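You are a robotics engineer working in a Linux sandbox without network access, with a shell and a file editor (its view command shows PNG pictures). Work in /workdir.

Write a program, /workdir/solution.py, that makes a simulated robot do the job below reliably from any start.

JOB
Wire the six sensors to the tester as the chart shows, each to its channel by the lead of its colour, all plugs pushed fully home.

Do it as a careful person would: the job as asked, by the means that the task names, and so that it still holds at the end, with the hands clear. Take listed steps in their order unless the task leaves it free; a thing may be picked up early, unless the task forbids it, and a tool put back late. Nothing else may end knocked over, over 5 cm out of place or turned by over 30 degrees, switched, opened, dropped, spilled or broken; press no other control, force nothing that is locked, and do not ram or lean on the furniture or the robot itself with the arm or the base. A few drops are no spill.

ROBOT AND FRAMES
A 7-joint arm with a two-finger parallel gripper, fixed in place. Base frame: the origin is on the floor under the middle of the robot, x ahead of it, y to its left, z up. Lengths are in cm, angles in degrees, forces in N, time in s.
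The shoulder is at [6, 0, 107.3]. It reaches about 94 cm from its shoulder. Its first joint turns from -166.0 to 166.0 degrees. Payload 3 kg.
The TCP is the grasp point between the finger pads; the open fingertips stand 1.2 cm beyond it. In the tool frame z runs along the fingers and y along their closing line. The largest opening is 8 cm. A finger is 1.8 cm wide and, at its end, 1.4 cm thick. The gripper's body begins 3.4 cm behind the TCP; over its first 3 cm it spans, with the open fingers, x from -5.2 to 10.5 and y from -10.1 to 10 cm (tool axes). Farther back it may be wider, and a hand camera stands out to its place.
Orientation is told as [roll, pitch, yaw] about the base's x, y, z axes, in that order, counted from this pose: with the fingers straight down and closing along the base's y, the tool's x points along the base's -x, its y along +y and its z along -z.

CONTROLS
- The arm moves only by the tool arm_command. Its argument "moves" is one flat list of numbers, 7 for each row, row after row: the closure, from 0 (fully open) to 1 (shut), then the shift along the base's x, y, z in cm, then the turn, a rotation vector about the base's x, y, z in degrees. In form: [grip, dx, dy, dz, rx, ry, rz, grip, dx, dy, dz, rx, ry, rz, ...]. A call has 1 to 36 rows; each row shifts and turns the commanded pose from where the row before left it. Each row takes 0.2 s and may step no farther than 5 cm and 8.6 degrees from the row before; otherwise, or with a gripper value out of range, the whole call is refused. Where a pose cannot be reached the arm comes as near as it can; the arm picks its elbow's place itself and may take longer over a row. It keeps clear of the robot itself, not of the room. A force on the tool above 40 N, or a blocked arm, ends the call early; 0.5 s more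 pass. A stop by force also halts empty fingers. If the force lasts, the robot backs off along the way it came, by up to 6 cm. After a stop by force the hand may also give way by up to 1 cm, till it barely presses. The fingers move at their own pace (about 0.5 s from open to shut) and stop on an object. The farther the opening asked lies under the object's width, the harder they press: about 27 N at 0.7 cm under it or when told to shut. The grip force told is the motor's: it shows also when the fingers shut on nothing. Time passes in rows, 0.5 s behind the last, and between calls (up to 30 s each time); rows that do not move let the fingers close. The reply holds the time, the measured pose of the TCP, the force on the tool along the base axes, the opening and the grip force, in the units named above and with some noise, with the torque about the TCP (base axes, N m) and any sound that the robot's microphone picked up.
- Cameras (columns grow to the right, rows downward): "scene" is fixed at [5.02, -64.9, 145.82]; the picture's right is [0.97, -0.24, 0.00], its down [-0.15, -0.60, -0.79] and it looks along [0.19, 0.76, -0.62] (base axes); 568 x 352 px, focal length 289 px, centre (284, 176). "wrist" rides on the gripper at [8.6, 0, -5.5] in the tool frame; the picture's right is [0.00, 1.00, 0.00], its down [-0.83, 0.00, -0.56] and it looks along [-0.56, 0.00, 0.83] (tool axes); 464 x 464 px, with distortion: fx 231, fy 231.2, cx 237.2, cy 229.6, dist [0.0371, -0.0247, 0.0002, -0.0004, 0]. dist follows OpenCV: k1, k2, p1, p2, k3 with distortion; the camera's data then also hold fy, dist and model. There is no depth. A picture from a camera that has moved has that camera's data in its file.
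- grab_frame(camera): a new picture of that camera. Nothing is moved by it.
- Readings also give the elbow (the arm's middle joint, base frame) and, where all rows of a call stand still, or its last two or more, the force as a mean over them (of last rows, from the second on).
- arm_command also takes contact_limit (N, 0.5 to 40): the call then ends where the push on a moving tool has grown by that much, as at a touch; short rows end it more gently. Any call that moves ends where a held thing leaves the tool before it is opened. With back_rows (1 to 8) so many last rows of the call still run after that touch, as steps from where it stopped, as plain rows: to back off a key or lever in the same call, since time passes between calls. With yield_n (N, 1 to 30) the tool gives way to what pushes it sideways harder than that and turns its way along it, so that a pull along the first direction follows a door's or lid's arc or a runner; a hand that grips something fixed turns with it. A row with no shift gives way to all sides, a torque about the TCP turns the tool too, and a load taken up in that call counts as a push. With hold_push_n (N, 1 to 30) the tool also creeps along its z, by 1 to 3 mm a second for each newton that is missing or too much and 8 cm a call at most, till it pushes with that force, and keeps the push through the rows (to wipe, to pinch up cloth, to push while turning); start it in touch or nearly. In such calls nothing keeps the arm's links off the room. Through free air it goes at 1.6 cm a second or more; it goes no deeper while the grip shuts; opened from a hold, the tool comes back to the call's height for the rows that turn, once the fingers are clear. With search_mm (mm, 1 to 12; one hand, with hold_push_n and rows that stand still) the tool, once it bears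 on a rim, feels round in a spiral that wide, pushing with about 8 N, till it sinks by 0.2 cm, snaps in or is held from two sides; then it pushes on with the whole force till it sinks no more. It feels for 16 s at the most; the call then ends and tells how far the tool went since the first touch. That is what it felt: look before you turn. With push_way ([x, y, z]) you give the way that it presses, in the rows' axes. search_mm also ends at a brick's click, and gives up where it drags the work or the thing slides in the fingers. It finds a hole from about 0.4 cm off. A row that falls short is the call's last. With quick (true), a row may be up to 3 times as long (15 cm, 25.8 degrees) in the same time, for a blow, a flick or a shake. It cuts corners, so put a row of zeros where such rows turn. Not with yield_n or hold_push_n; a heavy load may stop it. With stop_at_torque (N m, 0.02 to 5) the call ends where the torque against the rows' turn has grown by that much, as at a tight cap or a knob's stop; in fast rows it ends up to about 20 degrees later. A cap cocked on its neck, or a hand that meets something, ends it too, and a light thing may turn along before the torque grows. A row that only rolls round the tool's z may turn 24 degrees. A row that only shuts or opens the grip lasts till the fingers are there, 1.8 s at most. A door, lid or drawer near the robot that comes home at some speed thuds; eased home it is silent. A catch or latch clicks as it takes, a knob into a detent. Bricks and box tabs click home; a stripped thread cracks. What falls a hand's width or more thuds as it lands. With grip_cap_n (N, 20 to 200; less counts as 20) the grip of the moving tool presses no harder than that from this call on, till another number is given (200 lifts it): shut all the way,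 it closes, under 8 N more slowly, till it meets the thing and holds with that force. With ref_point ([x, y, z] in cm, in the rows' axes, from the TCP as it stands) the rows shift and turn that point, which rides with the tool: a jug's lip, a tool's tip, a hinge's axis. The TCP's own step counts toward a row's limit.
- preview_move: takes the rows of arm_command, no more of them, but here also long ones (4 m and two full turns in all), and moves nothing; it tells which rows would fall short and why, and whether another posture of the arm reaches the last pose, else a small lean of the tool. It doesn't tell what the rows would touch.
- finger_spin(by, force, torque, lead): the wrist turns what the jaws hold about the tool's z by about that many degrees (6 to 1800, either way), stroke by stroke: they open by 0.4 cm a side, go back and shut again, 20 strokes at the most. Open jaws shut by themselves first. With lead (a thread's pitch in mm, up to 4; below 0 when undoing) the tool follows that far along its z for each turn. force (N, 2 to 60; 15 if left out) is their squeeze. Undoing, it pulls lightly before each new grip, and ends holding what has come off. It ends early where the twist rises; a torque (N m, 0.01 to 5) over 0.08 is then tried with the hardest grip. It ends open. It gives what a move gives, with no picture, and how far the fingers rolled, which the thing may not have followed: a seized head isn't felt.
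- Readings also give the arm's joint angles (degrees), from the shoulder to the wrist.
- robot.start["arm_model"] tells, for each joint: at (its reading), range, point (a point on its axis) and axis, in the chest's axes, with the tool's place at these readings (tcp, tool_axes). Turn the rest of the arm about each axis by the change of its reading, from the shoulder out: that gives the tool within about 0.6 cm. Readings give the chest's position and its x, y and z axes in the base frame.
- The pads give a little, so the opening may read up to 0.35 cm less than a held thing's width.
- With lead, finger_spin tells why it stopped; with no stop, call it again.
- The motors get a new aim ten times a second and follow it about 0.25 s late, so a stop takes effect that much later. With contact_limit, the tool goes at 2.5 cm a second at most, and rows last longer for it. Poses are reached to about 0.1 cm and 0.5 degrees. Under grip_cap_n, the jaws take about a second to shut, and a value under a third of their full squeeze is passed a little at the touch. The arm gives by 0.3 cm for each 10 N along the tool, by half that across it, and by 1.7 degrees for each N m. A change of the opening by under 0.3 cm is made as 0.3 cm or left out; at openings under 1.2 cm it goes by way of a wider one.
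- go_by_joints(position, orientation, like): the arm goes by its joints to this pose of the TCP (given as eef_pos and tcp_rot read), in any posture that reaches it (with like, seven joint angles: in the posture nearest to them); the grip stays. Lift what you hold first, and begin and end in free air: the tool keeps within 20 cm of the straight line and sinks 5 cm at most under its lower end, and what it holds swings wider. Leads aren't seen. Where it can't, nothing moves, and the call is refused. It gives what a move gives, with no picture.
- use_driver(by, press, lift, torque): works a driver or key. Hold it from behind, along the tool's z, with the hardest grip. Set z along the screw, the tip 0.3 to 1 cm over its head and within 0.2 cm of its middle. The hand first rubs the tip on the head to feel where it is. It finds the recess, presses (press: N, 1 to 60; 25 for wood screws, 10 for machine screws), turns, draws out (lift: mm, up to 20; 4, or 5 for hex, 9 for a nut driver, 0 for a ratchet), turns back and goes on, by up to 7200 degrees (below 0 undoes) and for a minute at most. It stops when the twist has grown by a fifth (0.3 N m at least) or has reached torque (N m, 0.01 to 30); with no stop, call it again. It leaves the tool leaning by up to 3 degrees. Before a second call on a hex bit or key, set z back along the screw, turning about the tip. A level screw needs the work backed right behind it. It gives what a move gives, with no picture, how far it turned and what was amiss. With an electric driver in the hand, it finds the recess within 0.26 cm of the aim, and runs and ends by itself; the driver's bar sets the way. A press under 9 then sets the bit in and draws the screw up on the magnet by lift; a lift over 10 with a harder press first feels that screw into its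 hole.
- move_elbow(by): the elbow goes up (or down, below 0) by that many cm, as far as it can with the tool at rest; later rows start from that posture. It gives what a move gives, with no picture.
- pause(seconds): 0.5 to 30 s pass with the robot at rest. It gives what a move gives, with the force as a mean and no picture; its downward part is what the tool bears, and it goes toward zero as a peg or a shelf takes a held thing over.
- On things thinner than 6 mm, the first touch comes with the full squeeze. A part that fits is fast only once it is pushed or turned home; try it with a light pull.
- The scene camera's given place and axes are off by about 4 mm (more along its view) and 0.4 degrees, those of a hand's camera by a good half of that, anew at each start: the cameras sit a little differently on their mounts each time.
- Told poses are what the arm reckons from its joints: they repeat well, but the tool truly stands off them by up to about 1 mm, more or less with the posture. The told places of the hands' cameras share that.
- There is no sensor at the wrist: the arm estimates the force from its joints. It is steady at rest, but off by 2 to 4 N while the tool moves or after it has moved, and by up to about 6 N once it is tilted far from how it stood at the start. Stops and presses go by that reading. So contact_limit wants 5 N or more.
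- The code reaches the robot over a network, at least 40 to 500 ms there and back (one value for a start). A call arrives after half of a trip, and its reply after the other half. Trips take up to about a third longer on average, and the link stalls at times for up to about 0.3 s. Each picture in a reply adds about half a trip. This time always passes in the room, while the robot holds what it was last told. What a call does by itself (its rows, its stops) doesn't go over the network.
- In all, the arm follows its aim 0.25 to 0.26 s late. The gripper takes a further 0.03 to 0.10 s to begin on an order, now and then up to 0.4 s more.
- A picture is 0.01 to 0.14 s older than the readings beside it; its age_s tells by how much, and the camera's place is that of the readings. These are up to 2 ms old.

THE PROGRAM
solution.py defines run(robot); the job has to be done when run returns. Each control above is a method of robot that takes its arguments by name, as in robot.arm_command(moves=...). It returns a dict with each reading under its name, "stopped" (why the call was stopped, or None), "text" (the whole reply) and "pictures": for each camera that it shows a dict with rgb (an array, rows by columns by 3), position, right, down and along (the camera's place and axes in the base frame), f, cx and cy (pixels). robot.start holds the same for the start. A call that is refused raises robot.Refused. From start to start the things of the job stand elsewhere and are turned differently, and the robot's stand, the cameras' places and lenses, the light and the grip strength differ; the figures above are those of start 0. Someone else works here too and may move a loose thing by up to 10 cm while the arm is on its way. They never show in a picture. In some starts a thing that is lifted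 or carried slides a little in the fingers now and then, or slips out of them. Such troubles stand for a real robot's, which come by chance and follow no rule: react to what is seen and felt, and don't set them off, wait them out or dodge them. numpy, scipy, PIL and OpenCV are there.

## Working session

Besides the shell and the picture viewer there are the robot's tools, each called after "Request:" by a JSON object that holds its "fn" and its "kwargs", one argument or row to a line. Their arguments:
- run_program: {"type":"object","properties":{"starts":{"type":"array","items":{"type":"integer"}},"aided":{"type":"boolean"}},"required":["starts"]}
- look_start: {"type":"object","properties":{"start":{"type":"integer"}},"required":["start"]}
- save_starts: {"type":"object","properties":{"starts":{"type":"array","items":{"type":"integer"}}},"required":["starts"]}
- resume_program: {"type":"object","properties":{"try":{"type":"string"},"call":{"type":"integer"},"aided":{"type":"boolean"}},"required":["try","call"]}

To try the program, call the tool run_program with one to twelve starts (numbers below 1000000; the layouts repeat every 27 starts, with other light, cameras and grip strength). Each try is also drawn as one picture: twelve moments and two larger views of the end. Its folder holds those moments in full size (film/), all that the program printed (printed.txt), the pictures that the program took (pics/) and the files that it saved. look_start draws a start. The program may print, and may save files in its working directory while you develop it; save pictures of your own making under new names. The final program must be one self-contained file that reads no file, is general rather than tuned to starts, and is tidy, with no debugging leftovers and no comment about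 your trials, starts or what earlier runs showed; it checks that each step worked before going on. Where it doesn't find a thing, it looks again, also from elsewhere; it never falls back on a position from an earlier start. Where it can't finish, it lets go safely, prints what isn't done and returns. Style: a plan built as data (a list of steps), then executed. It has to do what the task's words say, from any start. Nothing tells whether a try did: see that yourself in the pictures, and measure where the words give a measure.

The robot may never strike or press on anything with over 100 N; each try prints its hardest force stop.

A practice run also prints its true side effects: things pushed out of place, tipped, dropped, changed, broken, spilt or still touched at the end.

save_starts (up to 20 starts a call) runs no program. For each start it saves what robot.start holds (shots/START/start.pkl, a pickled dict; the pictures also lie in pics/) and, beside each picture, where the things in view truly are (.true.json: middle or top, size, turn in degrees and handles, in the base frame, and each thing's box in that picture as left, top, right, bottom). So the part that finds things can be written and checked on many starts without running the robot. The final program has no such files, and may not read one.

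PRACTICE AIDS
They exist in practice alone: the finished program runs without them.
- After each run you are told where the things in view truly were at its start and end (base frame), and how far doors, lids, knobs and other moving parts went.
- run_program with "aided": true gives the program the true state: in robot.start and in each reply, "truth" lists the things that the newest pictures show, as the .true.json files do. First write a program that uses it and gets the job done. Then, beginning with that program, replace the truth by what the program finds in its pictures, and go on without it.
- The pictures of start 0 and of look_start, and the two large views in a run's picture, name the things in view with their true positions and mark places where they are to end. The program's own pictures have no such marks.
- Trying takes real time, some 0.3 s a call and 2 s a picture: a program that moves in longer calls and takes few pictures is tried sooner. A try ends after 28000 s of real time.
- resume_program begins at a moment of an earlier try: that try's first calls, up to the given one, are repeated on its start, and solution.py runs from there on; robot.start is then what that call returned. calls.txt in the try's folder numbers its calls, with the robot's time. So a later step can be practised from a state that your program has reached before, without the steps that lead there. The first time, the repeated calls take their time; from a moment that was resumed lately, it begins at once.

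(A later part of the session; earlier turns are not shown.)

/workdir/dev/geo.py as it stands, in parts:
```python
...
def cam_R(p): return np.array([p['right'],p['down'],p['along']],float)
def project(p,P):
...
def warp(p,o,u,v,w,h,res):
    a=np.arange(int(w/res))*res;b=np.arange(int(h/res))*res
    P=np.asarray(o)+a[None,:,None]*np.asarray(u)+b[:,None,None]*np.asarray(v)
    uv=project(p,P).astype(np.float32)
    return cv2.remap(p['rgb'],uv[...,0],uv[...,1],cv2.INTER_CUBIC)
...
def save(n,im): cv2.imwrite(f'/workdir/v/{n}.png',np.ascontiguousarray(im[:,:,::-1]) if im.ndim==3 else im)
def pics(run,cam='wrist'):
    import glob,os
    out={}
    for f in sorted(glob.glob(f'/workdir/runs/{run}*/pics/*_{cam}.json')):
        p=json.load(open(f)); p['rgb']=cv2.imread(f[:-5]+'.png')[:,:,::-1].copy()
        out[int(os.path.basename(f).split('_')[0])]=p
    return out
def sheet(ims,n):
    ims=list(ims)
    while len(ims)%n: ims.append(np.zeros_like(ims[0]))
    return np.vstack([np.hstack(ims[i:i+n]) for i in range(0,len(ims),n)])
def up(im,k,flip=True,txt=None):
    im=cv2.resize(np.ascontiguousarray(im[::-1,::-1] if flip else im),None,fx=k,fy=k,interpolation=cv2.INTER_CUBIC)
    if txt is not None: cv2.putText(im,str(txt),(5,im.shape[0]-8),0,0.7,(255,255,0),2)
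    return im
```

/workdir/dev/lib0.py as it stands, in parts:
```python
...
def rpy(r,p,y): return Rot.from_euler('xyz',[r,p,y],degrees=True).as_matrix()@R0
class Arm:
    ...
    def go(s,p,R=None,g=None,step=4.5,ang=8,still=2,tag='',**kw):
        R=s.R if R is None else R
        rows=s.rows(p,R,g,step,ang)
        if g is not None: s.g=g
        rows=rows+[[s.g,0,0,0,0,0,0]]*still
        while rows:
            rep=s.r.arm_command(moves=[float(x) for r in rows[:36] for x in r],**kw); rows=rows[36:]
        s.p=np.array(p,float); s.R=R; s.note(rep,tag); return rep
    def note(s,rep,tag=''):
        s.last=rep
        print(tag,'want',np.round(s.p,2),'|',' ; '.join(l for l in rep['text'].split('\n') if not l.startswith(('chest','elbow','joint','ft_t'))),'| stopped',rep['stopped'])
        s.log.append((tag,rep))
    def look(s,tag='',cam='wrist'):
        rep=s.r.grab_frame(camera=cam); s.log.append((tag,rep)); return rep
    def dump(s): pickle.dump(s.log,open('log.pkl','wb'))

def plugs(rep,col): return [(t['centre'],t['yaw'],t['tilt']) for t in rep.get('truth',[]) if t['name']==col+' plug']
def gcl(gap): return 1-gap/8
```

Request:
{"fn": "run_program", "kwargs": {
  "starts": [0],
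  "aided": true
}}

```text
start 0: the program ran to its end; ended at 78 s after 57 calls; force stops 1, the hardest at 46 N; side effects: none; picture: runs/005_start0/film.png
truly, at the start (base frame, cm): yellow lead middle [58.3, 37.2, 74.3]; yellow plug middle [70.1, 39.4, 74.7], turned -89.0 degrees; yellow plug middle [70.2, 32.4, 74.7], turned -89.0 degrees; blue lead middle [58.9, 52.8, 74.3]; blue plug middle [68.6, 60.7, 74.7], turned -67.0 degrees; blue plug middle [71.3, 54.2, 74.7], turned -67.0 degrees; red lead middle [52.3, 20.0, 74.3]; red plug middle [64.5, 17.1, 74.7], turned -119.0 degrees; red plug middle [61.0, 11.0, 74.7], turned -119.0 degrees; purple lead middle [50.4, 31.1, 74.3]; purple plug middle [62.9, 32.0, 74.7], turned -102.0 degrees; purple plug middle [61.4, 25.1, 74.7], turned -102.0 degrees; white lead middle [58.1, -20.4, 74.3]; white plug middle [67.4, -12.1, 74.7], turned -65.0 degrees; white plug middle [70.4, -18.4, 74.7], turned -64.0 degrees; orange lead middle [43.0, 5.0, 74.2]
truly, at the end (base frame, cm): yellow lead middle [58.3, 37.2, 74.3]; yellow plug middle [70.1, 39.4, 74.7], turned -89.0 degrees; yellow plug middle [70.2, 32.4, 74.7], turned -89.0 degrees; blue lead middle [58.9, 52.8, 74.3]; red lead middle [58.1, 28.2, 74.5]; red plug middle [72.3, 37.7, 74.7], turned -70.0 degrees; red plug middle [61.3, 11.3, 74.7], turned -152.0 degrees; purple lead middle [50.4, 31.1, 74.3]; purple plug middle [62.9, 32.0, 74.7], turned -102.0 degrees; purple plug middle [61.4, 25.1, 74.7], turned -102.0 degrees; white lead middle [58.1, -20.4, 74.3]; white plug middle [67.4, -12.1, 74.7], turned -65.0 degrees; white plug middle [70.4, -18.4, 74.7], turned -64.0 degrees; orange lead middle [43.0, 5.0, 74.2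]; orange plug middle [53.7, 11.3, 74.7], turned -76.0 degrees; orange plug middle [55.4, 4.5, 74.7], turned -76.0 degrees
e hardest at 46 N | stopped None
[([72.3, 37.7, 74.7], -70.0, 90), ([61.3, 11.3, 74.7], -152.0, 90)]
pre0 want [66.1  15.52 82.49] | clock: 51.3 ; eef_pos: [66.59, 15.52, 85.7] ; tcp_rot: [-5.7, -22.1, 0.2] ; wrist_force: [0.0, 0.9, 0.0] ; mean force: [0.51, 0.09, -0.48] ; finger_gap: 0.0 ; gripper_force: 20.3 ; stops so far: 1, the hardest at 46 N | stopped None
pre want [70.5  15.52 79.49] | clock: 53.2 ; eef_pos: [71.0, 15.56, 82.74] ; tcp_rot: [-5.9, -21.8, 0.2] ; wrist_force: [0.1, -1.3, -1.7] ; mean force: [0.52, -0.58, -1.46] ; finger_gap: 0.0 ; gripper_force: 19.8 ; stops so far: 1, the hardest at 46 N | stopped None
[([61.3, 11.3, 74.7], -152.0, 90)]
pre2 want [71.1  15.52 79.49] | clock: 55.1 ; eef_pos: [71.58, 15.54, 82.74] ; tcp_rot: [-5.9, -21.8, 0.2] ; wrist_force: [1.8, 0.0, -1.2] ; mean force: [1.65, 0.16, -1.13] ; finger_gap: 0.0 ; gripper_force: 19.9 ; stops so far: 1, the hardest at 46 N | stopped None
search want [71.1  15.52 79.49] | clock: 70.8 ; eef_pos: [73.49, 15.21, 84.27] ; tcp_rot: [-2.3, -21.9, -1.2] ; wrist_force: [0.5, 0.6, -0.5] ; mean force: [-5.75, 1.21, 0.02] ; finger_gap: 0.0 ; gripper_force: 19.9 ; the tool went since the first touch: [0.32, -0.34, 1.53] ; stops so far: 1, the hardest at 46 N | stopped None
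[([61.3, 11.3, 74.7], -152.0, 90)]
relax want [73.19 15.21 84.27] | clock: 72.4 ; eef_pos: [73.18, 15.13, 84.27] ; tcp_rot: [-2.4, -22.0, -1.2] ; wrist_force: [0.1, -1.4, 0.1] ; mean force: [0.15, -1.42, 0.01] ; finger_gap: 0.0 ; gripper_force: 20.1 ; stops so far: 1, the hardest at 46 N | stopped None
open want [73.19 15.21 84.27] | clock: 74.0 ; eef_pos: [73.18, 15.13, 84.27] ; tcp_rot: [-2.4, -22.0, -1.2] ; wrist_force: [0.1, -1.3, 0.1] ; mean force: [0.09, -1.35, 0.08] ; finger_gap: 2.99 ; gripper_force: 0.0 ; stops so far: 1, the hardest at 46 N | stopped None
[([61.3, 11.3, 74.7], -152.0, 90)]
up want [72.19 15.21 90.27] | clock: 75.8 ; eef_pos: [72.17, 15.2, 90.29] ; tcp_rot: [-2.4, -22.0, -1.2] ; wrist_force: [1.7, 2.1, -1.3] ; mean force: [1.38, 1.27, -0.86] ; finger_gap: 2.99 ; gripper_force: 0.1 ; stops so far: 1, the hardest at 46 N | stopped None
[([61.3, 11.3, 74.7], -152.0, 90)]
m0 want [62. 25. 92.] | clock: 78.0 ; eef_pos: [62.0, 24.94, 91.98] ; tcp_rot: [-2.8, -2.0, -1.1] ; wrist_force: [-0.4, -0.6, -1.7] ; mean force: [-0.04, 0.15, -1.72] ; finger_gap: 2.99 ; gripper_force: 0.1 ; stops so far: 1, the hardest at 46 N | stopped None
[([72.3, 37.7, 74.7], -70.0, 90), ([61.3, 11.3, 74.7], -152.0, 90)]
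```

```bash
cd /workdir/runs; cat $(ls -d * | tail -1)/printed.txt | sed 's/wrist_force[^;]*; mean/mean/; s/clock: //; s/eef_pos: //; s/tcp_rot: //;s/finger_//;s/gripper_force/gf/'
```

```text
m0 want [55. 18. 95.] | 2.2 ; [55.02, 17.97, 94.97] ; [0.0, 0.0, 0.0] ; mean force: [2.42, 0.78, -1.28] ; gap: 8.0 ; gf: 0.0 | stopped None
above want [64.24 17.25 81.54] | 4.3 ; [64.3, 17.25, 81.6] ; [-0.1, -20.1, -28.9] ; mean force: [0.77, 1.11, -1.08] ; gap: 3.04 ; gf: 0.1 | stopped None
near want [64.24 17.25 76.54] | 6.2 ; [64.29, 17.22, 76.51] ; [0.0, -20.1, -28.9] ; mean force: [0.65, 0.67, 0.08] ; gap: 3.04 ; gf: 0.0 | stopped None
down want [64.24 17.25 75.54] | 7.7 ; [64.26, 17.23, 75.54] ; [0.0, -20.1, -28.9] ; mean force: [0.45, 1.12, 1.23] ; gap: 3.04 ; gf: 0.0 | stopped None
close want [64.24 17.25 75.54] | 10.1 ; [64.26, 17.24, 75.54] ; [0.0, -20.1, -28.9] ; mean force: [0.35, 1.47, 1.34] ; gap: 1.31 ; gf: 26.9 | stopped None
[([64.5, 17.1, 74.7], -119.0, 90), ([61.0, 11.0, 74.7], -119.0, 90)]
lift want [64.24 17.25 81.54] | 11.9 ; [64.26, 17.24, 81.55] ; [-0.1, -20.1, -28.9] ; mean force: [-0.17, -0.58, 0.05] ; gap: 1.31 ; gf: 26.6 | stopped None
[([64.5, 17.1, 80.7], -119.0, 90), ([61.0, 11.0, 74.7], -119.0, 90)]
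pre0 want [66.1  37.62 82.49] | 14.4 ; [66.1, 37.59, 82.52] ; [0.0, -19.8, 0.1] ; mean force: [0.95, 1.07, 0.09] ; gap: 1.31 ; gf: 27.0 | stopped None
pre want [70.5  37.62 79.49] | 16.2 ; [70.54, 37.61, 79.54] ; [0.0, -19.8, 0.1] ; mean force: [1.39, 0.98, -1.02] ; gap: 1.31 ; gf: 27.4 | stopped None
[([70.8, 37.6, 78.7], -90.0, 90), ([61.3, 11.3, 74.7], -149.0, 90)]
in want [70.9  37.62 79.49] | 18.1 ; [70.9, 37.59, 79.51] ; [0.0, -19.8, 0.1] ; mean force: [-0.17, -0.1, -0.39] ; gap: 1.31 ; gf: 27.5 | stopped None
in want [71.1  37.62 79.49] | 19.4 ; [71.14, 37.55, 79.53] ; [0.0, -19.8, 0.0] ; mean force: [1.49, 0.87, -1.05] ; gap: 1.31 ; gf: 26.9 | stopped None
in want [71.3  37.62 79.49] | 20.8 ; [71.32, 37.58, 79.54] ; [0.0, -19.8, 0.0] ; mean force: [1.3, -0.57, -1.33] ; gap: 1.31 ; gf: 27.5 | stopped None
in want [71.5  37.62 79.49] | 22.1 ; [71.56, 37.6, 79.5] ; [0.0, -19.8, 0.0] ; mean force: [1.48, -0.43, -0.63] ; gap: 1.31 ; gf: 27.0 | stopped None
in want [71.7  37.62 79.49] | 23.4 ; [71.72, 37.54, 79.52] ; [0.0, -19.8, 0.0] ; mean force: [-0.25, 0.49, 0.94] ; gap: 1.31 ; gf: 26.8 | stopped None
in want [71.9  37.62 79.49] | 24.7 ; [71.8, 37.67, 79.53] ; [0.0, -19.7, 0.1] ; mean force: [-4.0, 0.21, -0.81] ; gap: 1.31 ; gf: 27.1 | stopped None
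in want [72.1  37.62 79.49] | 26.0 ; [71.81, 37.67, 79.53] ; [-0.1, -19.6, 0.1] ; mean force: [-9.06, -0.92, 0.18] ; gap: 1.31 ; gf: 27.0 | stopped None
in want [72.3  37.62 79.49] | 27.3 ; [71.81, 37.67, 79.54] ; [-0.1, -19.5, 0.1] ; mean force: [-14.32, -1.61, 1.3] ; gap: 1.31 ; gf: 27.2 | stopped None
in want [72.5  37.62 79.49] | 28.6 ; [71.81, 37.68, 79.54] ; [-0.2, -19.3, 0.0] ; mean force: [-20.26, -3.42, 2.88] ; gap: 1.31 ; gf: 27.0 | stopped None
in want [72.7  37.62 79.49] | 29.9 ; [71.82, 37.7, 79.53] ; [-0.3, -19.2, 0.1] ; mean force: [-25.11, -3.94, 3.74] ; gap: 1.31 ; gf: 27.1 | stopped None
[([72.0, 37.7, 78.7], -91.0, 90), ([61.3, 11.3, 74.7], -151.0, 90)]
relax want [72.4  37.62 79.49] | 31.6 ; [71.82, 37.69, 79.52] ; [-0.2, -19.4, 0.1] ; mean force: [-16.25, -1.16, 1.27] ; gap: 1.31 ; gf: 27.4 | stopped None
open want [72.4  37.62 79.49] | 33.6 ; [71.82, 37.71, 79.53] ; [-0.2, -19.4, 0.1] ; mean force: [0.36, -1.5, -1.18] ; gap: 3.01 ; gf: 0.0 | stopped None
[([72.3, 37.7, 74.7], -70.0, 90), ([61.3, 11.3, 74.7], -152.0, 90)]
up want [71.4  37.62 85.49] | 35.5 ; [71.39, 37.57, 85.48] ; [0.2, -20.0, 0.0] ; mean force: [1.16, 0.88, 0.18] ; gap: 3.01 ; gf: 0.0 | stopped None
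[([72.3, 37.7, 74.7], -70.0, 90), ([61.3, 11.3, 74.7], -152.0, 90)]
m0 want [55. 18. 95.] | 38.3 ; [55.05, 18.02, 95.01] ; [0.0, 0.3, 0.1] ; mean force: [0.86, 0.19, -0.53] ; gap: 3.01 ; gf: 0.0 | stopped None
[([72.3, 37.7, 74.7], -70.0, 90), ([61.3, 11.3, 74.7], -152.0, 90)]
above want [72.02 37.6  81.54] | 41.1 ; [72.06, 37.6, 81.58] ; [0.1, -20.0, 19.9] ; mean force: [0.28, 0.22, 0.83] ; gap: 3.01 ; gf: 0.0 | stopped None
near want [72.02 37.6  76.54] | 42.9 ; [72.5, 37.44, 78.95] ; [-4.7, -21.6, 19.8] ; mean force: [-7.49, -5.49, 33.86] ; gap: 3.01 ; gf: 0.1 | stopped None
down want [72.02 37.6  75.54] | 44.1 ; [72.8, 37.08, 78.62] ; [-7.3, -21.7, 20.0] ; wrist_force: [1.3, -1.6, -2.3] ; gap: 3.01 ; gf: 0.1 ; stops so far: 1, the hardest at 46 N ; stopped in row 2: the force on the tool passed its limit at 46 N (the readings are from after the stop); the commanded pose is now the measured one | stopped stopped in row 2: the force on the tool passed its limit at 46 N (the readings are from after the stop); the commanded pose is now the measured one
close want [72.02 37.6  75.54] | 46.7 ; [72.58, 37.61, 78.74] ; [-6.0, -22.0, 20.1] ; mean force: [0.68, -0.62, -0.85] ; gap: 0.0 ; gf: 19.9 ; stops so far: 1, the hardest at 46 N | stopped None
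[([72.3, 37.7, 74.7], -70.0, 90), ([61.3, 11.3, 74.7], -152.0, 90)]
lift want [72.02 37.6  81.54] | 48.6 ; [72.58, 37.59, 84.79] ; [-6.0, -22.0, 20.1] ; mean force: [1.36, -0.51, 0.12] ; gap: 0.0 ; gf: 19.9 ; stops so far: 1, the hardest at 46 N | stopped None
[([72.3, 37.7, 74.7], -70.0, 90), ([61.3, 11.3, 74.7], -152.0, 90)]
pre0 want [66.1  15.52 82.49] | 51.3 ; [66.59, 15.52, 85.7] ; [-5.7, -22.1, 0.2] ; mean force: [0.51, 0.09, -0.48] ; gap: 0.0 ; gf: 20.3 ; stops so far: 1, the hardest at 46 N | stopped None
pre want [70.5  15.52 79.49] | 53.2 ; [71.0, 15.56, 82.74] ; [-5.9, -21.8, 0.2] ; mean force: [0.52, -0.58, -1.46] ; gap: 0.0 ; gf: 19.8 ; stops so far: 1, the hardest at 46 N | stopped None
[([61.3, 11.3, 74.7], -152.0, 90)]
pre2 want [71.1  15.52 79.49] | 55.1 ; [71.58, 15.54, 82.74] ; [-5.9, -21.8, 0.2] ; mean force: [1.65, 0.16, -1.13] ; gap: 0.0 ; gf: 19.9 ; stops so far: 1, the hardest at 46 N | stopped None
search want [71.1  15.52 79.49] | 70.8 ; [73.49, 15.21, 84.27] ; [-2.3, -21.9, -1.2] ; mean force: [-5.75, 1.21, 0.02] ; gap: 0.0 ; gf: 19.9 ; the tool went since the first touch: [0.32, -0.34, 1.53] ; stops so far: 1, the hardest at 46 N | stopped None
[([61.3, 11.3, 74.7], -152.0, 90)]
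relax want [73.19 15.21 84.27] | 72.4 ; [73.18, 15.13, 84.27] ; [-2.4, -22.0, -1.2] ; mean force: [0.15, -1.42, 0.01] ; gap: 0.0 ; gf: 20.1 ; stops so far: 1, the hardest at 46 N | stopped None
open want [73.19 15.21 84.27] | 74.0 ; [73.18, 15.13, 84.27] ; [-2.4, -22.0, -1.2] ; mean force: [0.09, -1.35, 0.08] ; gap: 2.99 ; gf: 0.0 ; stops so far: 1, the hardest at 46 N | stopped None
[([61.3, 11.3, 74.7], -152.0, 90)]
up want [72.19 15.21 90.27] | 75.8 ; [72.17, 15.2, 90.29] ; [-2.4, -22.0, -1.2] ; mean force: [1.38, 1.27, -0.86] ; gap: 2.99 ; gf: 0.1 ; stops so far: 1, the hardest at 46 N | stopped None
[([61.3, 11.3, 74.7], -152.0, 90)]
m0 want [62. 25. 92.] | 78.0 ; [62.0, 24.94, 91.98] ; [-2.8, -2.0, -1.1] ; mean force: [-0.04, 0.15, -1.72] ; gap: 2.99 ; gf: 0.1 ; stops so far: 1, the hardest at 46 N | stopped None
[([72.3, 37.7, 74.7], -70.0, 90), ([61.3, 11.3, 74.7], -152.0, 90)]
```

```bash
cd /workdir/dev; python3 -c "
from geo import *
P=pics('005'); print(list(P))
K=list(P)[1:10]
save('a',sheet([up(P[k]['rgb'][180:440,107:367],2.4,txt=k) for k in K],3))
"
```

```text
[0, 3, 7, 9, 12, 14, 16, 30, 34, 36, 38, 41, 44, 47, 49, 51, 54, 59, 62, 64, 67]
```

View /workdir/v/a.png

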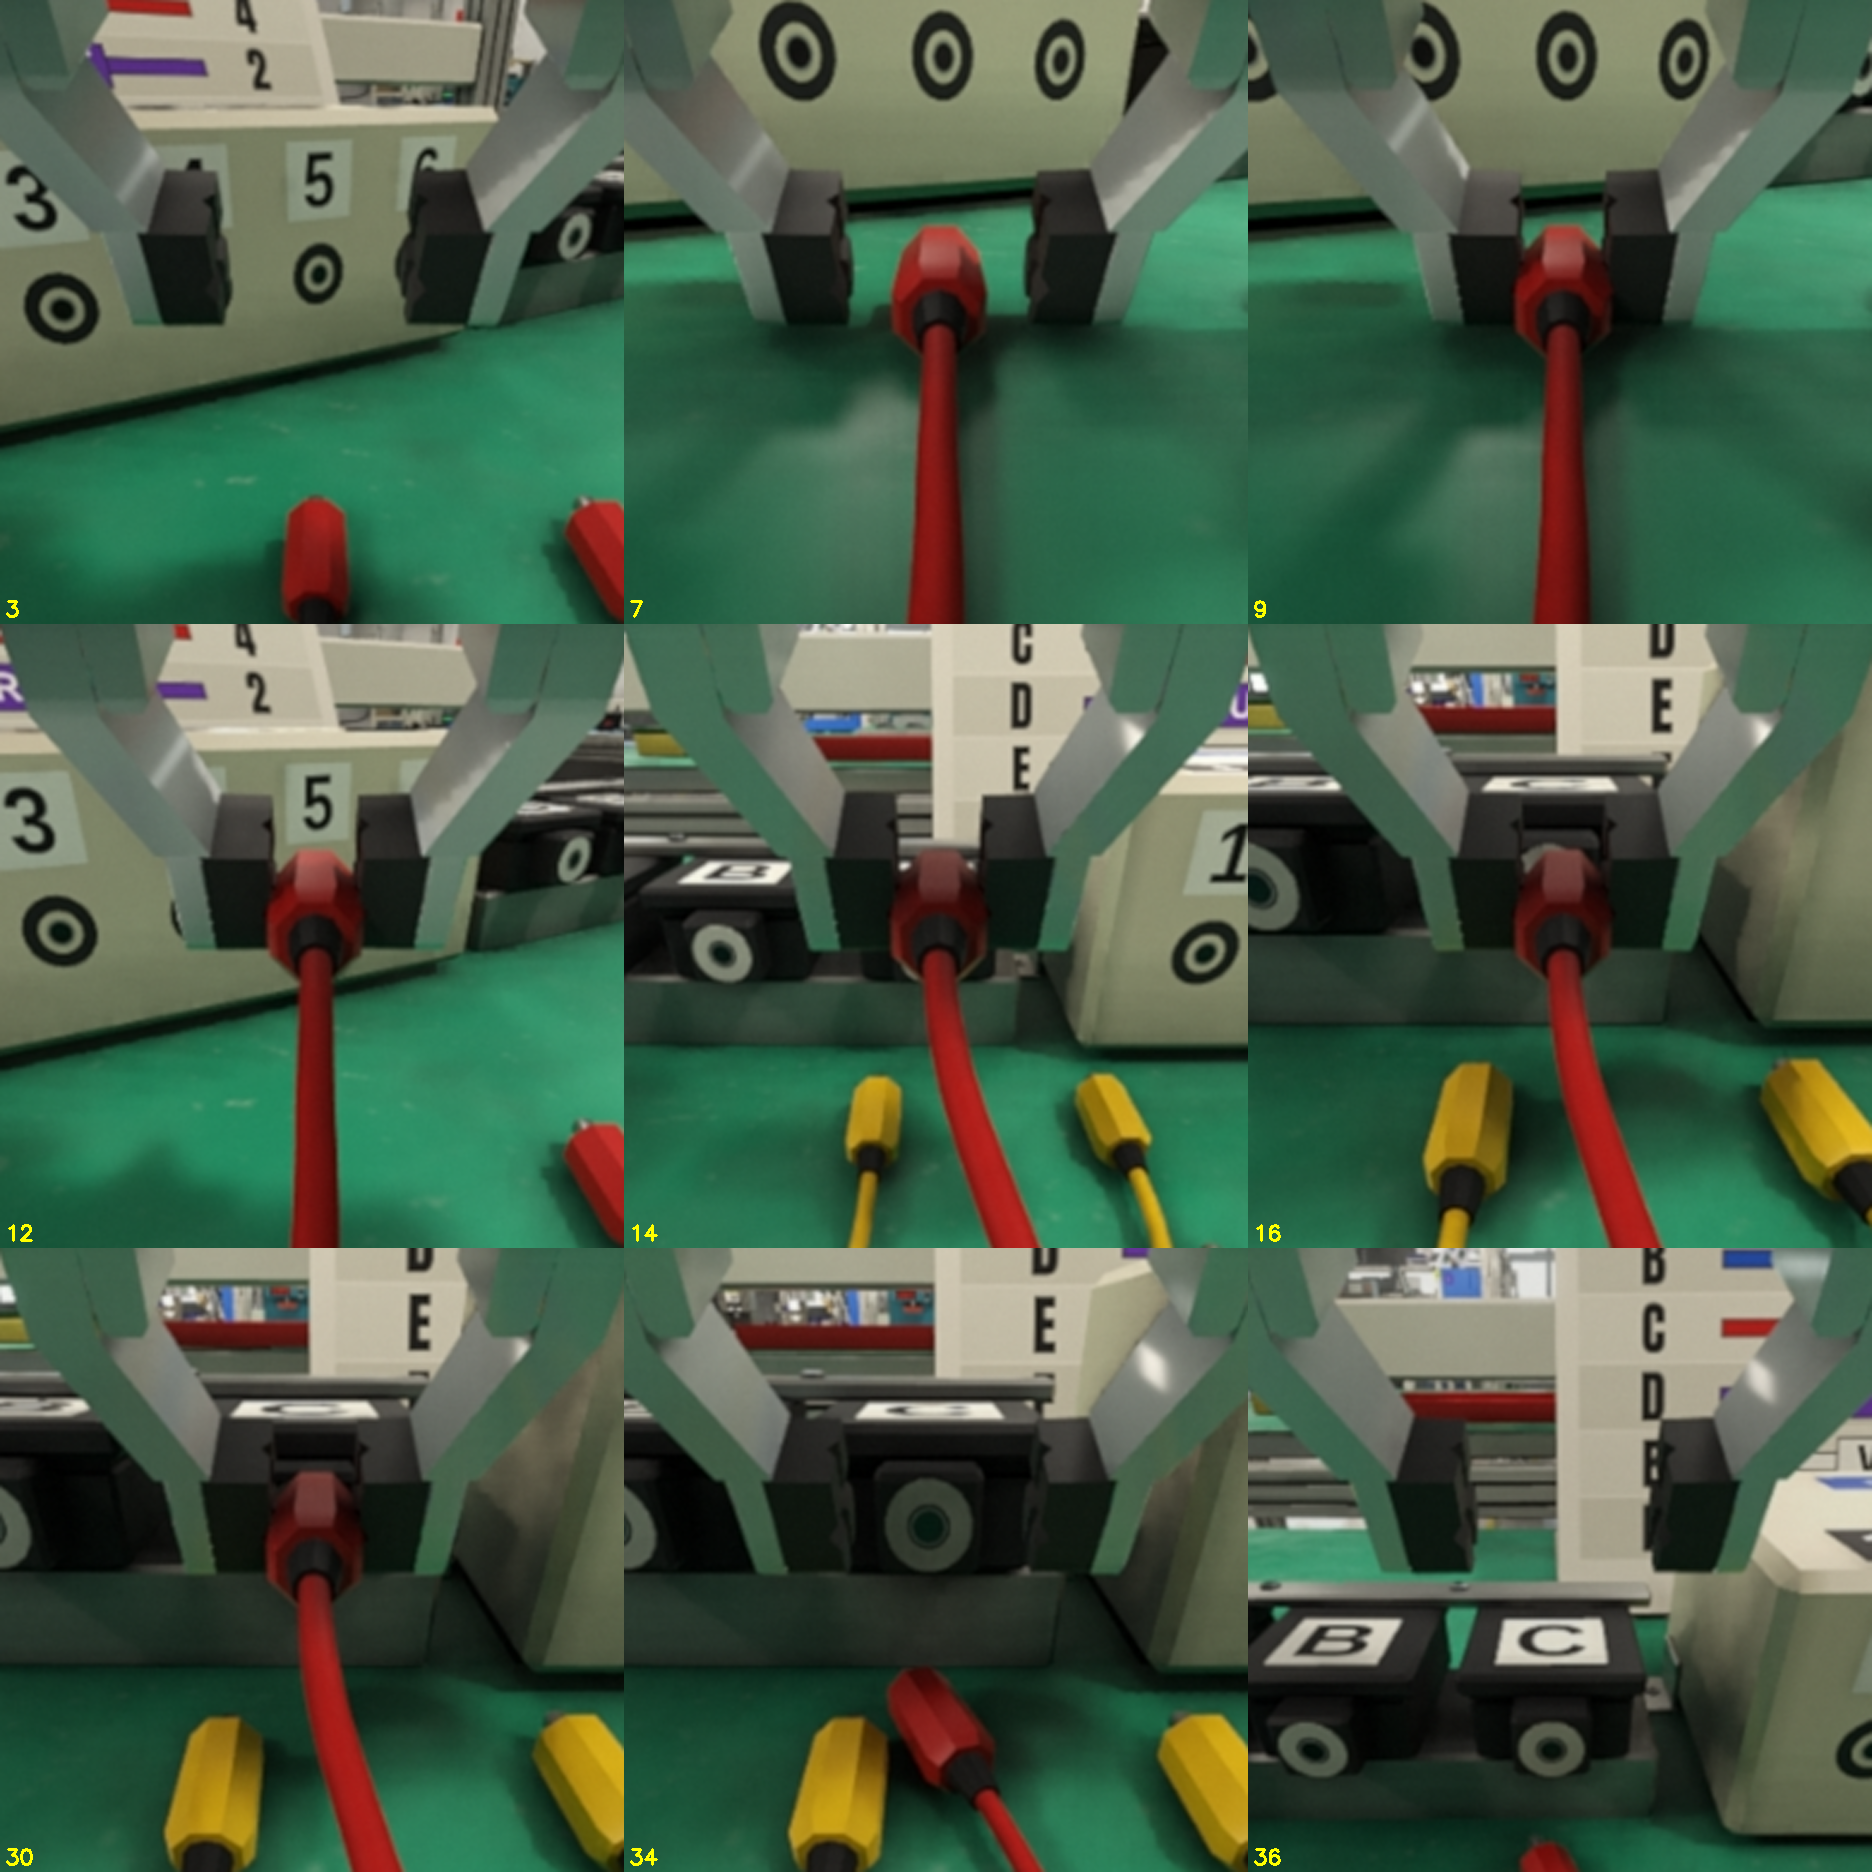

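```bash
cd /workdir/dev; cat > ba.py <<'EOF'
from geo import *
from scipy.spatial.transform import Rotation as Rot
from scipy.optimize import least_squares
OFF=np.array([33.15,26.52,19.9,11,6.6,2.2,-2.2,-6.6,-11,-19.9,-26.52,-33.15])
def corr(p,e):
    q=dict(p); R=cam_R(p); q['position']=np.asarray(p['position'])+e[:3]@R
    R2=Rot.from_rotvec(e[3:6],degrees=True).as_matrix()@R
    q['right'],q['down'],q['along']=R2; return q
def ringt(sensor,res):
    n=int(1.25/res); y,x=np.mgrid[-n:n+1,-n:n+1]*res; r=np.hypot(x,y)
    if sensor: t=((r>0.38)&(r<0.93))*1.
    else: t=1.-(((r>0.62)&(r<1.02))|(r<0.3))
    return cv2.GaussianBlur(t.astype(np.float32),(0,0),0.06/res)
def ring(p,S,left,sensor,span=0.7,res=0.04):
    n=int((1.25+span)/res); a=np.arange(-n,n+1)*res
    P=S+a[None,:,None]*left+a[:,None,None]*np.array([0,0,1.])
    uv=project(p,P).astype(np.float32)
    if uv.min()<0 or uv.max()>463: return None
    g=cv2.remap(p['rgb'].astype(np.float32).mean(2),uv[...,0],uv[...,1],cv2.INTER_CUBIC)
    m=cv2.matchTemplate(g,ringt(sensor,res),cv2.TM_CCOEFF_NORMED)
    j,i=np.unravel_index(m.argmax(),m.shape)
    if min(i,j)==0 or max(i,j)==len(m)-1: return None
    dx=0.5*(m[j,i-1]-m[j,i+1])/(m[j,i-1]-2*m[j,i]+m[j,i+1]); dy=0.5*(m[j-1,i]-m[j+1,i])/(m[j-1,i]-2*m[j,i]+m[j+1,i])
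    c=len(m)//2
    return project(p,S+(i+dx-c)*res*left+(j+dy-c)*res*np.array([0,0,1.])),m[j,i]
if __name__=='__main__':
    PP={('a',k):v for k,v in pics('004').items()}; PP.update({('b',k):v for k,v in pics('005').items() if k not in (44,47,30,59)})
    S=np.array([[74.1,17.72+o,78.65] for o in OFF]); e=np.zeros(6)
    for it in range(2):
        obs=[]
        for k,p in PP.items():
            for i in range(12):
                d=S[i]-p['position']
                if d[0]/np.linalg.norm(d)<0.5 or np.linalg.norm(d)>32 or d@p['along']<3: continue
                r=ring(corr(p,e),S[i],np.array([0,1.,0]),i<3 or i>8)
                if r and r[1]>0.8: obs.append((k,i,r[0],r[1]))
        def f(x): return np.concatenate([project(corr(PP[k],x[:6]),x[6:].reshape(-1,3)[i])-uv for k,i,uv,s in obs]+[x[:6]*0.5])
        r=least_squares(f,np.r_[e,S.ravel()],loss='soft_l1',f_scale=0.3); e=r.x[:6]; S=r.x[6:].reshape(-1,3)
    print(len(obs),e.round(3)); print(S.round(3)); res=r.fun[:-6].reshape(-1,2); print(res.std(0))
    for k in PP:
        w=[j for j,o in enumerate(obs) if o[0]==k]
        if w: print(k,len(w),res[w].mean(0).round(2),res[w].std(0).round(2),np.round(np.mean([obs[j][3] for j in w]),2))
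    np.savez('cal0.npz',e=e,S=S)
    P=pics('005'); A=pics('004')
    ims=[warp(corr(p,e),S[i]+[0,1.5,1.5],[0,-1,0],[0,0,-1],3,3,0.005) for p,i in ((P[34],2),(P[7],6),(A[24],5))]
    for im in ims:
        for x in range(0,600,20): cv2.line(im,(x,296 if x%100 else 290),(x,304),(255,0,0),1)
    d=np.array([np.cos(np.radians(-29)),np.sin(np.radians(-29)),0]); l=np.array([-d[1],d[0],0])
    cs=[]
    for c0 in ([61.0,11.0,74.7],[64.5,17.1,74.7]):
        c=warp(corr(A[24],e),c0-4.5*d+1*l,d,-l,9,2,0.005)
        for i in range(0,1800,20): cv2.line(c,(i,0),(i,20 if i%100 else 400 if i%200==100 else 60),(255,255,255),1)
        cs.append(c)
    save('a',np.vstack([np.hstack(ims)]+cs))
EOF
python3 ba.py
```

```text
87 [ 0.088 -0.135  0.655 -0.14  -0.076  0.014]
[[ 74.464  50.923  78.121]
 [ 74.422  44.332  78.149]
 [ 74.439  37.746  78.138]
 [ 74.448  28.851  78.119]
 [ 74.435  24.448  78.121]
 [ 74.455  20.05   78.11 ]
 [ 74.458  15.648  78.112]
 [ 74.448  11.247  78.115]
 [ 74.44    6.853  78.12 ]
 [ 74.464  -2.045  78.138]
 [ 74.417  -8.647  78.169]
 [ 74.423 -15.22   78.177]]
[0.15012187 0.11256179]
('a', 4) 6 [0.18 0.18] [0.1  0.03] 0.98
('a', 7) 5 [-0.07 -0.06] [0.08 0.07] 0.95
('a', 9) 5 [ 0.13 -0.08] [0.08 0.02] 0.95
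('a', 11) 3 [0.06 0.01] [0.05 0.01] 0.93
('a', 14) 4 [-0.1   0.02] [0.08 0.07] 0.95
('a', 17) 3 [0.02 0.09] [0.05 0.04] 0.95
('a', 19) 5 [0.05 0.06] [0.12 0.04] 0.96
('a', 21) 3 [ 0.   -0.01] [0.04 0.01] 0.98
('b', 3) 3 [0.08 0.07] [0.02 0.04] 0.96
('b', 7) 3 [ 0.02 -0.04] [0.02 0.07] 0.98
('b', 9) 2 [ 0.03 -0.01] [0.01 0.05] 0.98
('b', 12) 2 [-0.09 -0.11] [0.06 0.03] 0.94
('b', 14) 4 [ 0.07 -0.  ] [0.08 0.11] 0.94
('b', 16) 2 [-0.06 -0.17] [0.26 0.04] 0.96
('b', 34) 2 [-0.02 -0.12] [0.04 0.08] 0.91
('b', 36) 3 [-0.21 -0.18] [0.08 0.03] 0.95
('b', 41) 2 [0.08 0.3 ] [0.15 0.1 ] 0.88
('b', 49) 3 [-0.02  0.07] [0.2 0.1] 0.93
('b', 51) 7 [-0.05 -0.07] [0.08 0.05] 0.97
('b', 54) 5 [-0.31 -0.01] [0.06 0.02] 0.98
('b', 62) 4 [0.17 0.15] [0.06 0.07] 0.97
('b', 64) 5 [ 0.02 -0.04] [0.12 0.04] 0.98
('b', 67) 6 [-0.03  0.04] [0.04 0.04] 0.97
```

View /workdir/v/a.png

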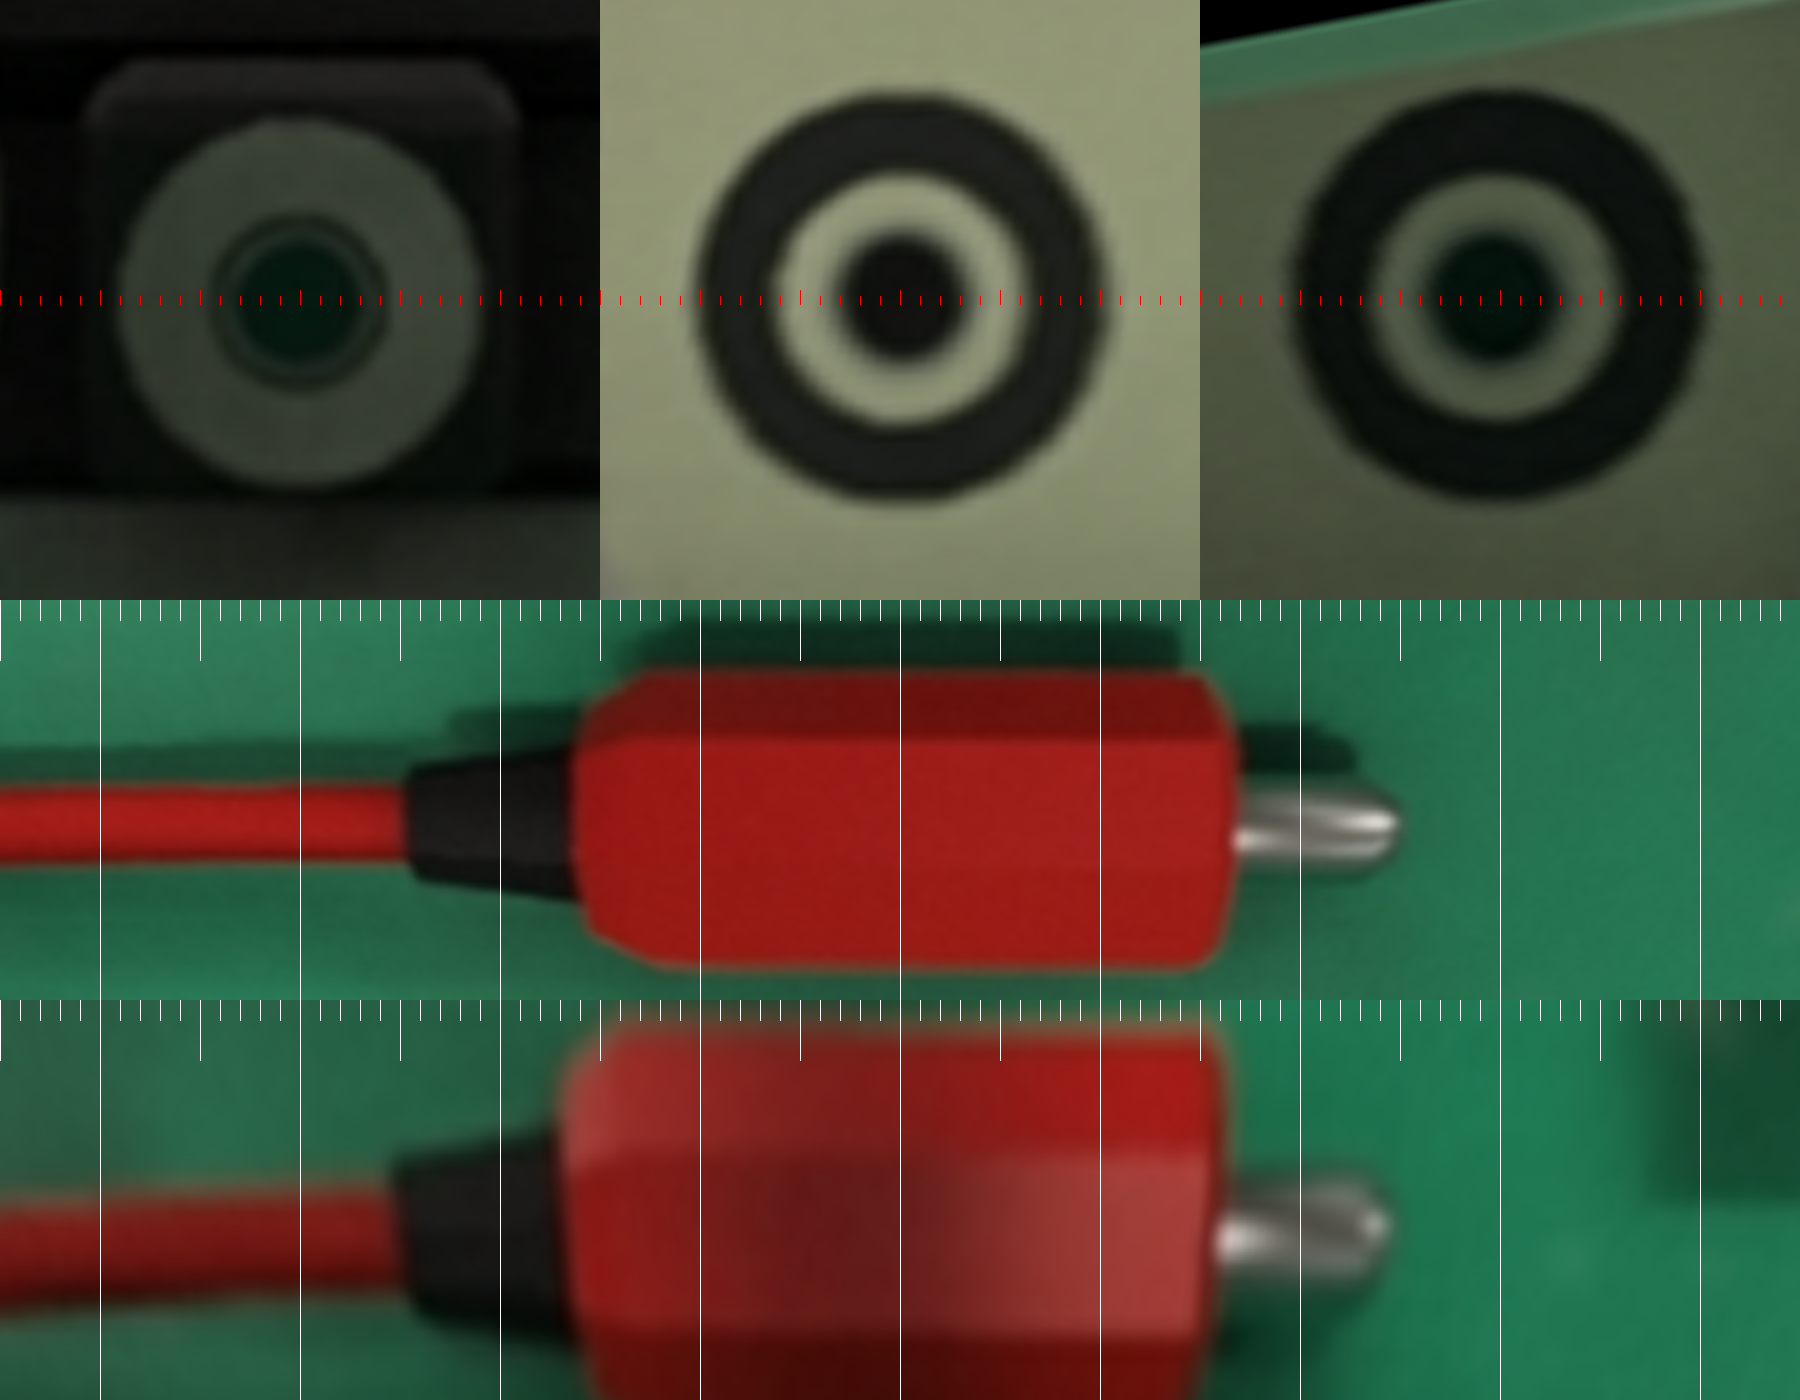

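```bash
cd /workdir; python3 - <<'EOF'
s=open('dev/lib0.py').read()
s=s.replace("s.p=np.array(p,float); s.R=R; s.note(rep,tag); return rep","s.p=np.array(p,float); s.R=R; s.note(rep,tag)\n        if rep['stopped']: s.p=np.array(rep['eef_pos']); s.R=rpy(*rep['tcp_rot'])\n        return rep")
open('dev/lib0.py','w').write(s)
EOF
cat > dev/pp <<'EOF'
#!/bin/bash
d=$(ls -d /workdir/runs/${1:-}* | tail -1)
sed 's/wrist_force[^;]*; mean/mean/; s/clock: //; s/eef_pos: //; s/tcp_rot: //;s/finger_//;s/gripper_force/gf/;s/| stopped None//;s/mean force: /F/' $d/printed.txt
EOF
chmod +x dev/pp
cat dev/lib0.py > solution.py; cat >> solution.py <<'EOF'
def pick(a,c,yaw,th,col):
    d=np.array([np.cos(np.radians(yaw)),np.sin(np.radians(yaw)),0]); R=rpy(0,-th,yaw)
    p=np.array(c)-0.3*d; p[2]=74+1.2*np.cos(np.radians(th))+0.9*np.sin(np.radians(th))+0.1
    a.go(p+[0,0,6],R,g=gcl(3.0),tag='above'); a.look('above')
    a.go(p,tag='down'); a.look('down')
    a.go(p,g=1,tag='close',still=3); a.look('closed')
    a.go(p+[0,0,6],tag='lift'); print(plugs(a.look('lifted'),col))
    return p[2]-74.7
def insert(a,s,h,th,col,search):
    R=rpy(0,-th,0); s=np.array(s)+[0,0,h]
    a.go(s+[-8,0,3],R,tag='pre0')
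    a.go(s+[-3.2,0,0],R,tag='pre'); print(plugs(a.look('pre'),col))
    if search:
        r=a.r.arm_command(moves=[1,0,0,0,0,0,0]*5,hold_push_n=25,search_mm=5,push_way=[1,0,0]); a.note(r,'search')
        a.p=np.array(r['eef_pos'])
        print(plugs(a.look('in'),col))
    else:
        for k in range(10):
            r=a.go(s+[-2.6+0.2*k,0,0],R,tag='in',still=2)
            if r['wrist_force'][0]<-27 or r['stopped']: break
        print(plugs(a.look('in'),col))
        a.go(np.array(r['eef_pos'])+[-0.1,0,0],tag='relax')
    a.go(a.p,g=gcl(3.0),tag='open'); print(plugs(a.look('open'),col))
    a.go(a.p+[-1,0,6],tag='up'); print(plugs(a.look('up'),col))
    a.go(a.p+[4,0,4],rpy(0,10,0),tag='up'); print(plugs(a.look('up'),col))
def run(robot):
    a=Arm(robot)
    try:
        a.go([55,18,95],rpy(0,0,0),tag='m0')
        h=pick(a,[64.5,17.1,74.7],-29,20,'red')
        insert(a,[74.45,37.75,78.13],h,20,'red',False)
        a.go([55,18,95],rpy(0,0,0),tag='m0'); pl=plugs(a.look('view'),'red'); print(pl)
        c,y,t=min(pl,key=lambda q:q[0][0])
        h=pick(a,c,y+90,20,'red')
        insert(a,[74.45,15.65+0.2,78.12+0.3],h,20,'red',True)
        a.go([62,25,92],rpy(0,0,0),tag='m0'); pl=plugs(a.look('view'),'red'); print(pl)
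    finally:
        a.dump()
    print('\n'*3+' '*2500)
EOF
```

```text
(no output)
```

Request:
{"fn": "run_program", "kwargs": {
  "starts": [0],
  "aided": true
}}

```text
start 0: the program ran to its end; ended at 67 s after 53 calls; force stops 0; side effects: none; picture: runs/006_start0/film.png
truly, at the start (base frame, cm): yellow lead middle [58.3, 37.2, 74.3]; yellow plug middle [70.1, 39.4, 74.7], turned -89.0 degrees; yellow plug middle [70.2, 32.4, 74.7], turned -89.0 degrees; blue lead middle [58.9, 52.8, 74.3]; blue plug middle [68.6, 60.7, 74.7], turned -67.0 degrees; blue plug middle [71.3, 54.2, 74.7], turned -67.0 degrees; red lead middle [52.3, 20.0, 74.3]; red plug middle [64.5, 17.1, 74.7], turned -119.0 degrees; red plug middle [61.0, 11.0, 74.7], turned -119.0 degrees; purple lead middle [50.4, 31.1, 74.3]; purple plug middle [62.9, 32.0, 74.7], turned -102.0 degrees; purple plug middle [61.4, 25.1, 74.7], turned -102.0 degrees; white lead middle [58.1, -20.4, 74.3]; white plug middle [67.4, -12.1, 74.7], turned -65.0 degrees; white plug middle [70.4, -18.4, 74.7], turned -64.0 degrees; orange lead middle [43.0, 5.0, 74.2]
truly, at the end (base frame, cm): yellow lead middle [58.3, 37.2, 74.3]; yellow plug middle [70.1, 39.4, 74.7], turned -89.0 degrees; yellow plug middle [70.2, 32.4, 74.7], turned -89.0 degrees; blue lead middle [58.9, 52.8, 74.3]; blue plug middle [71.3, 54.2, 74.7], turned -67.0 degrees; red lead middle [62.3, 26.9, 76.3]; red plug middle [73.0, 37.9, 78.2], turned -90.0 degrees; red plug middle [72.9, 15.8, 78.1], turned -91.0 degrees; purple lead middle [50.4, 31.1, 74.3]; purple plug middle [62.9, 32.0, 74.7], turned -102.0 degrees; purple plug middle [61.4, 25.1, 74.7], turned -102.0 degrees; white lead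 middle [58.1, -20.4, 74.3]; white plug middle [67.4, -12.1, 74.7], turned -65.0 degrees; white plug middle [70.4, -18.4, 74.7], turned -64.0 degrees; orange lead middle [43.0, 5.0, 74.2]; orange plug middle [53.7, 11.3, 74.7], turned -76.0 degrees
```

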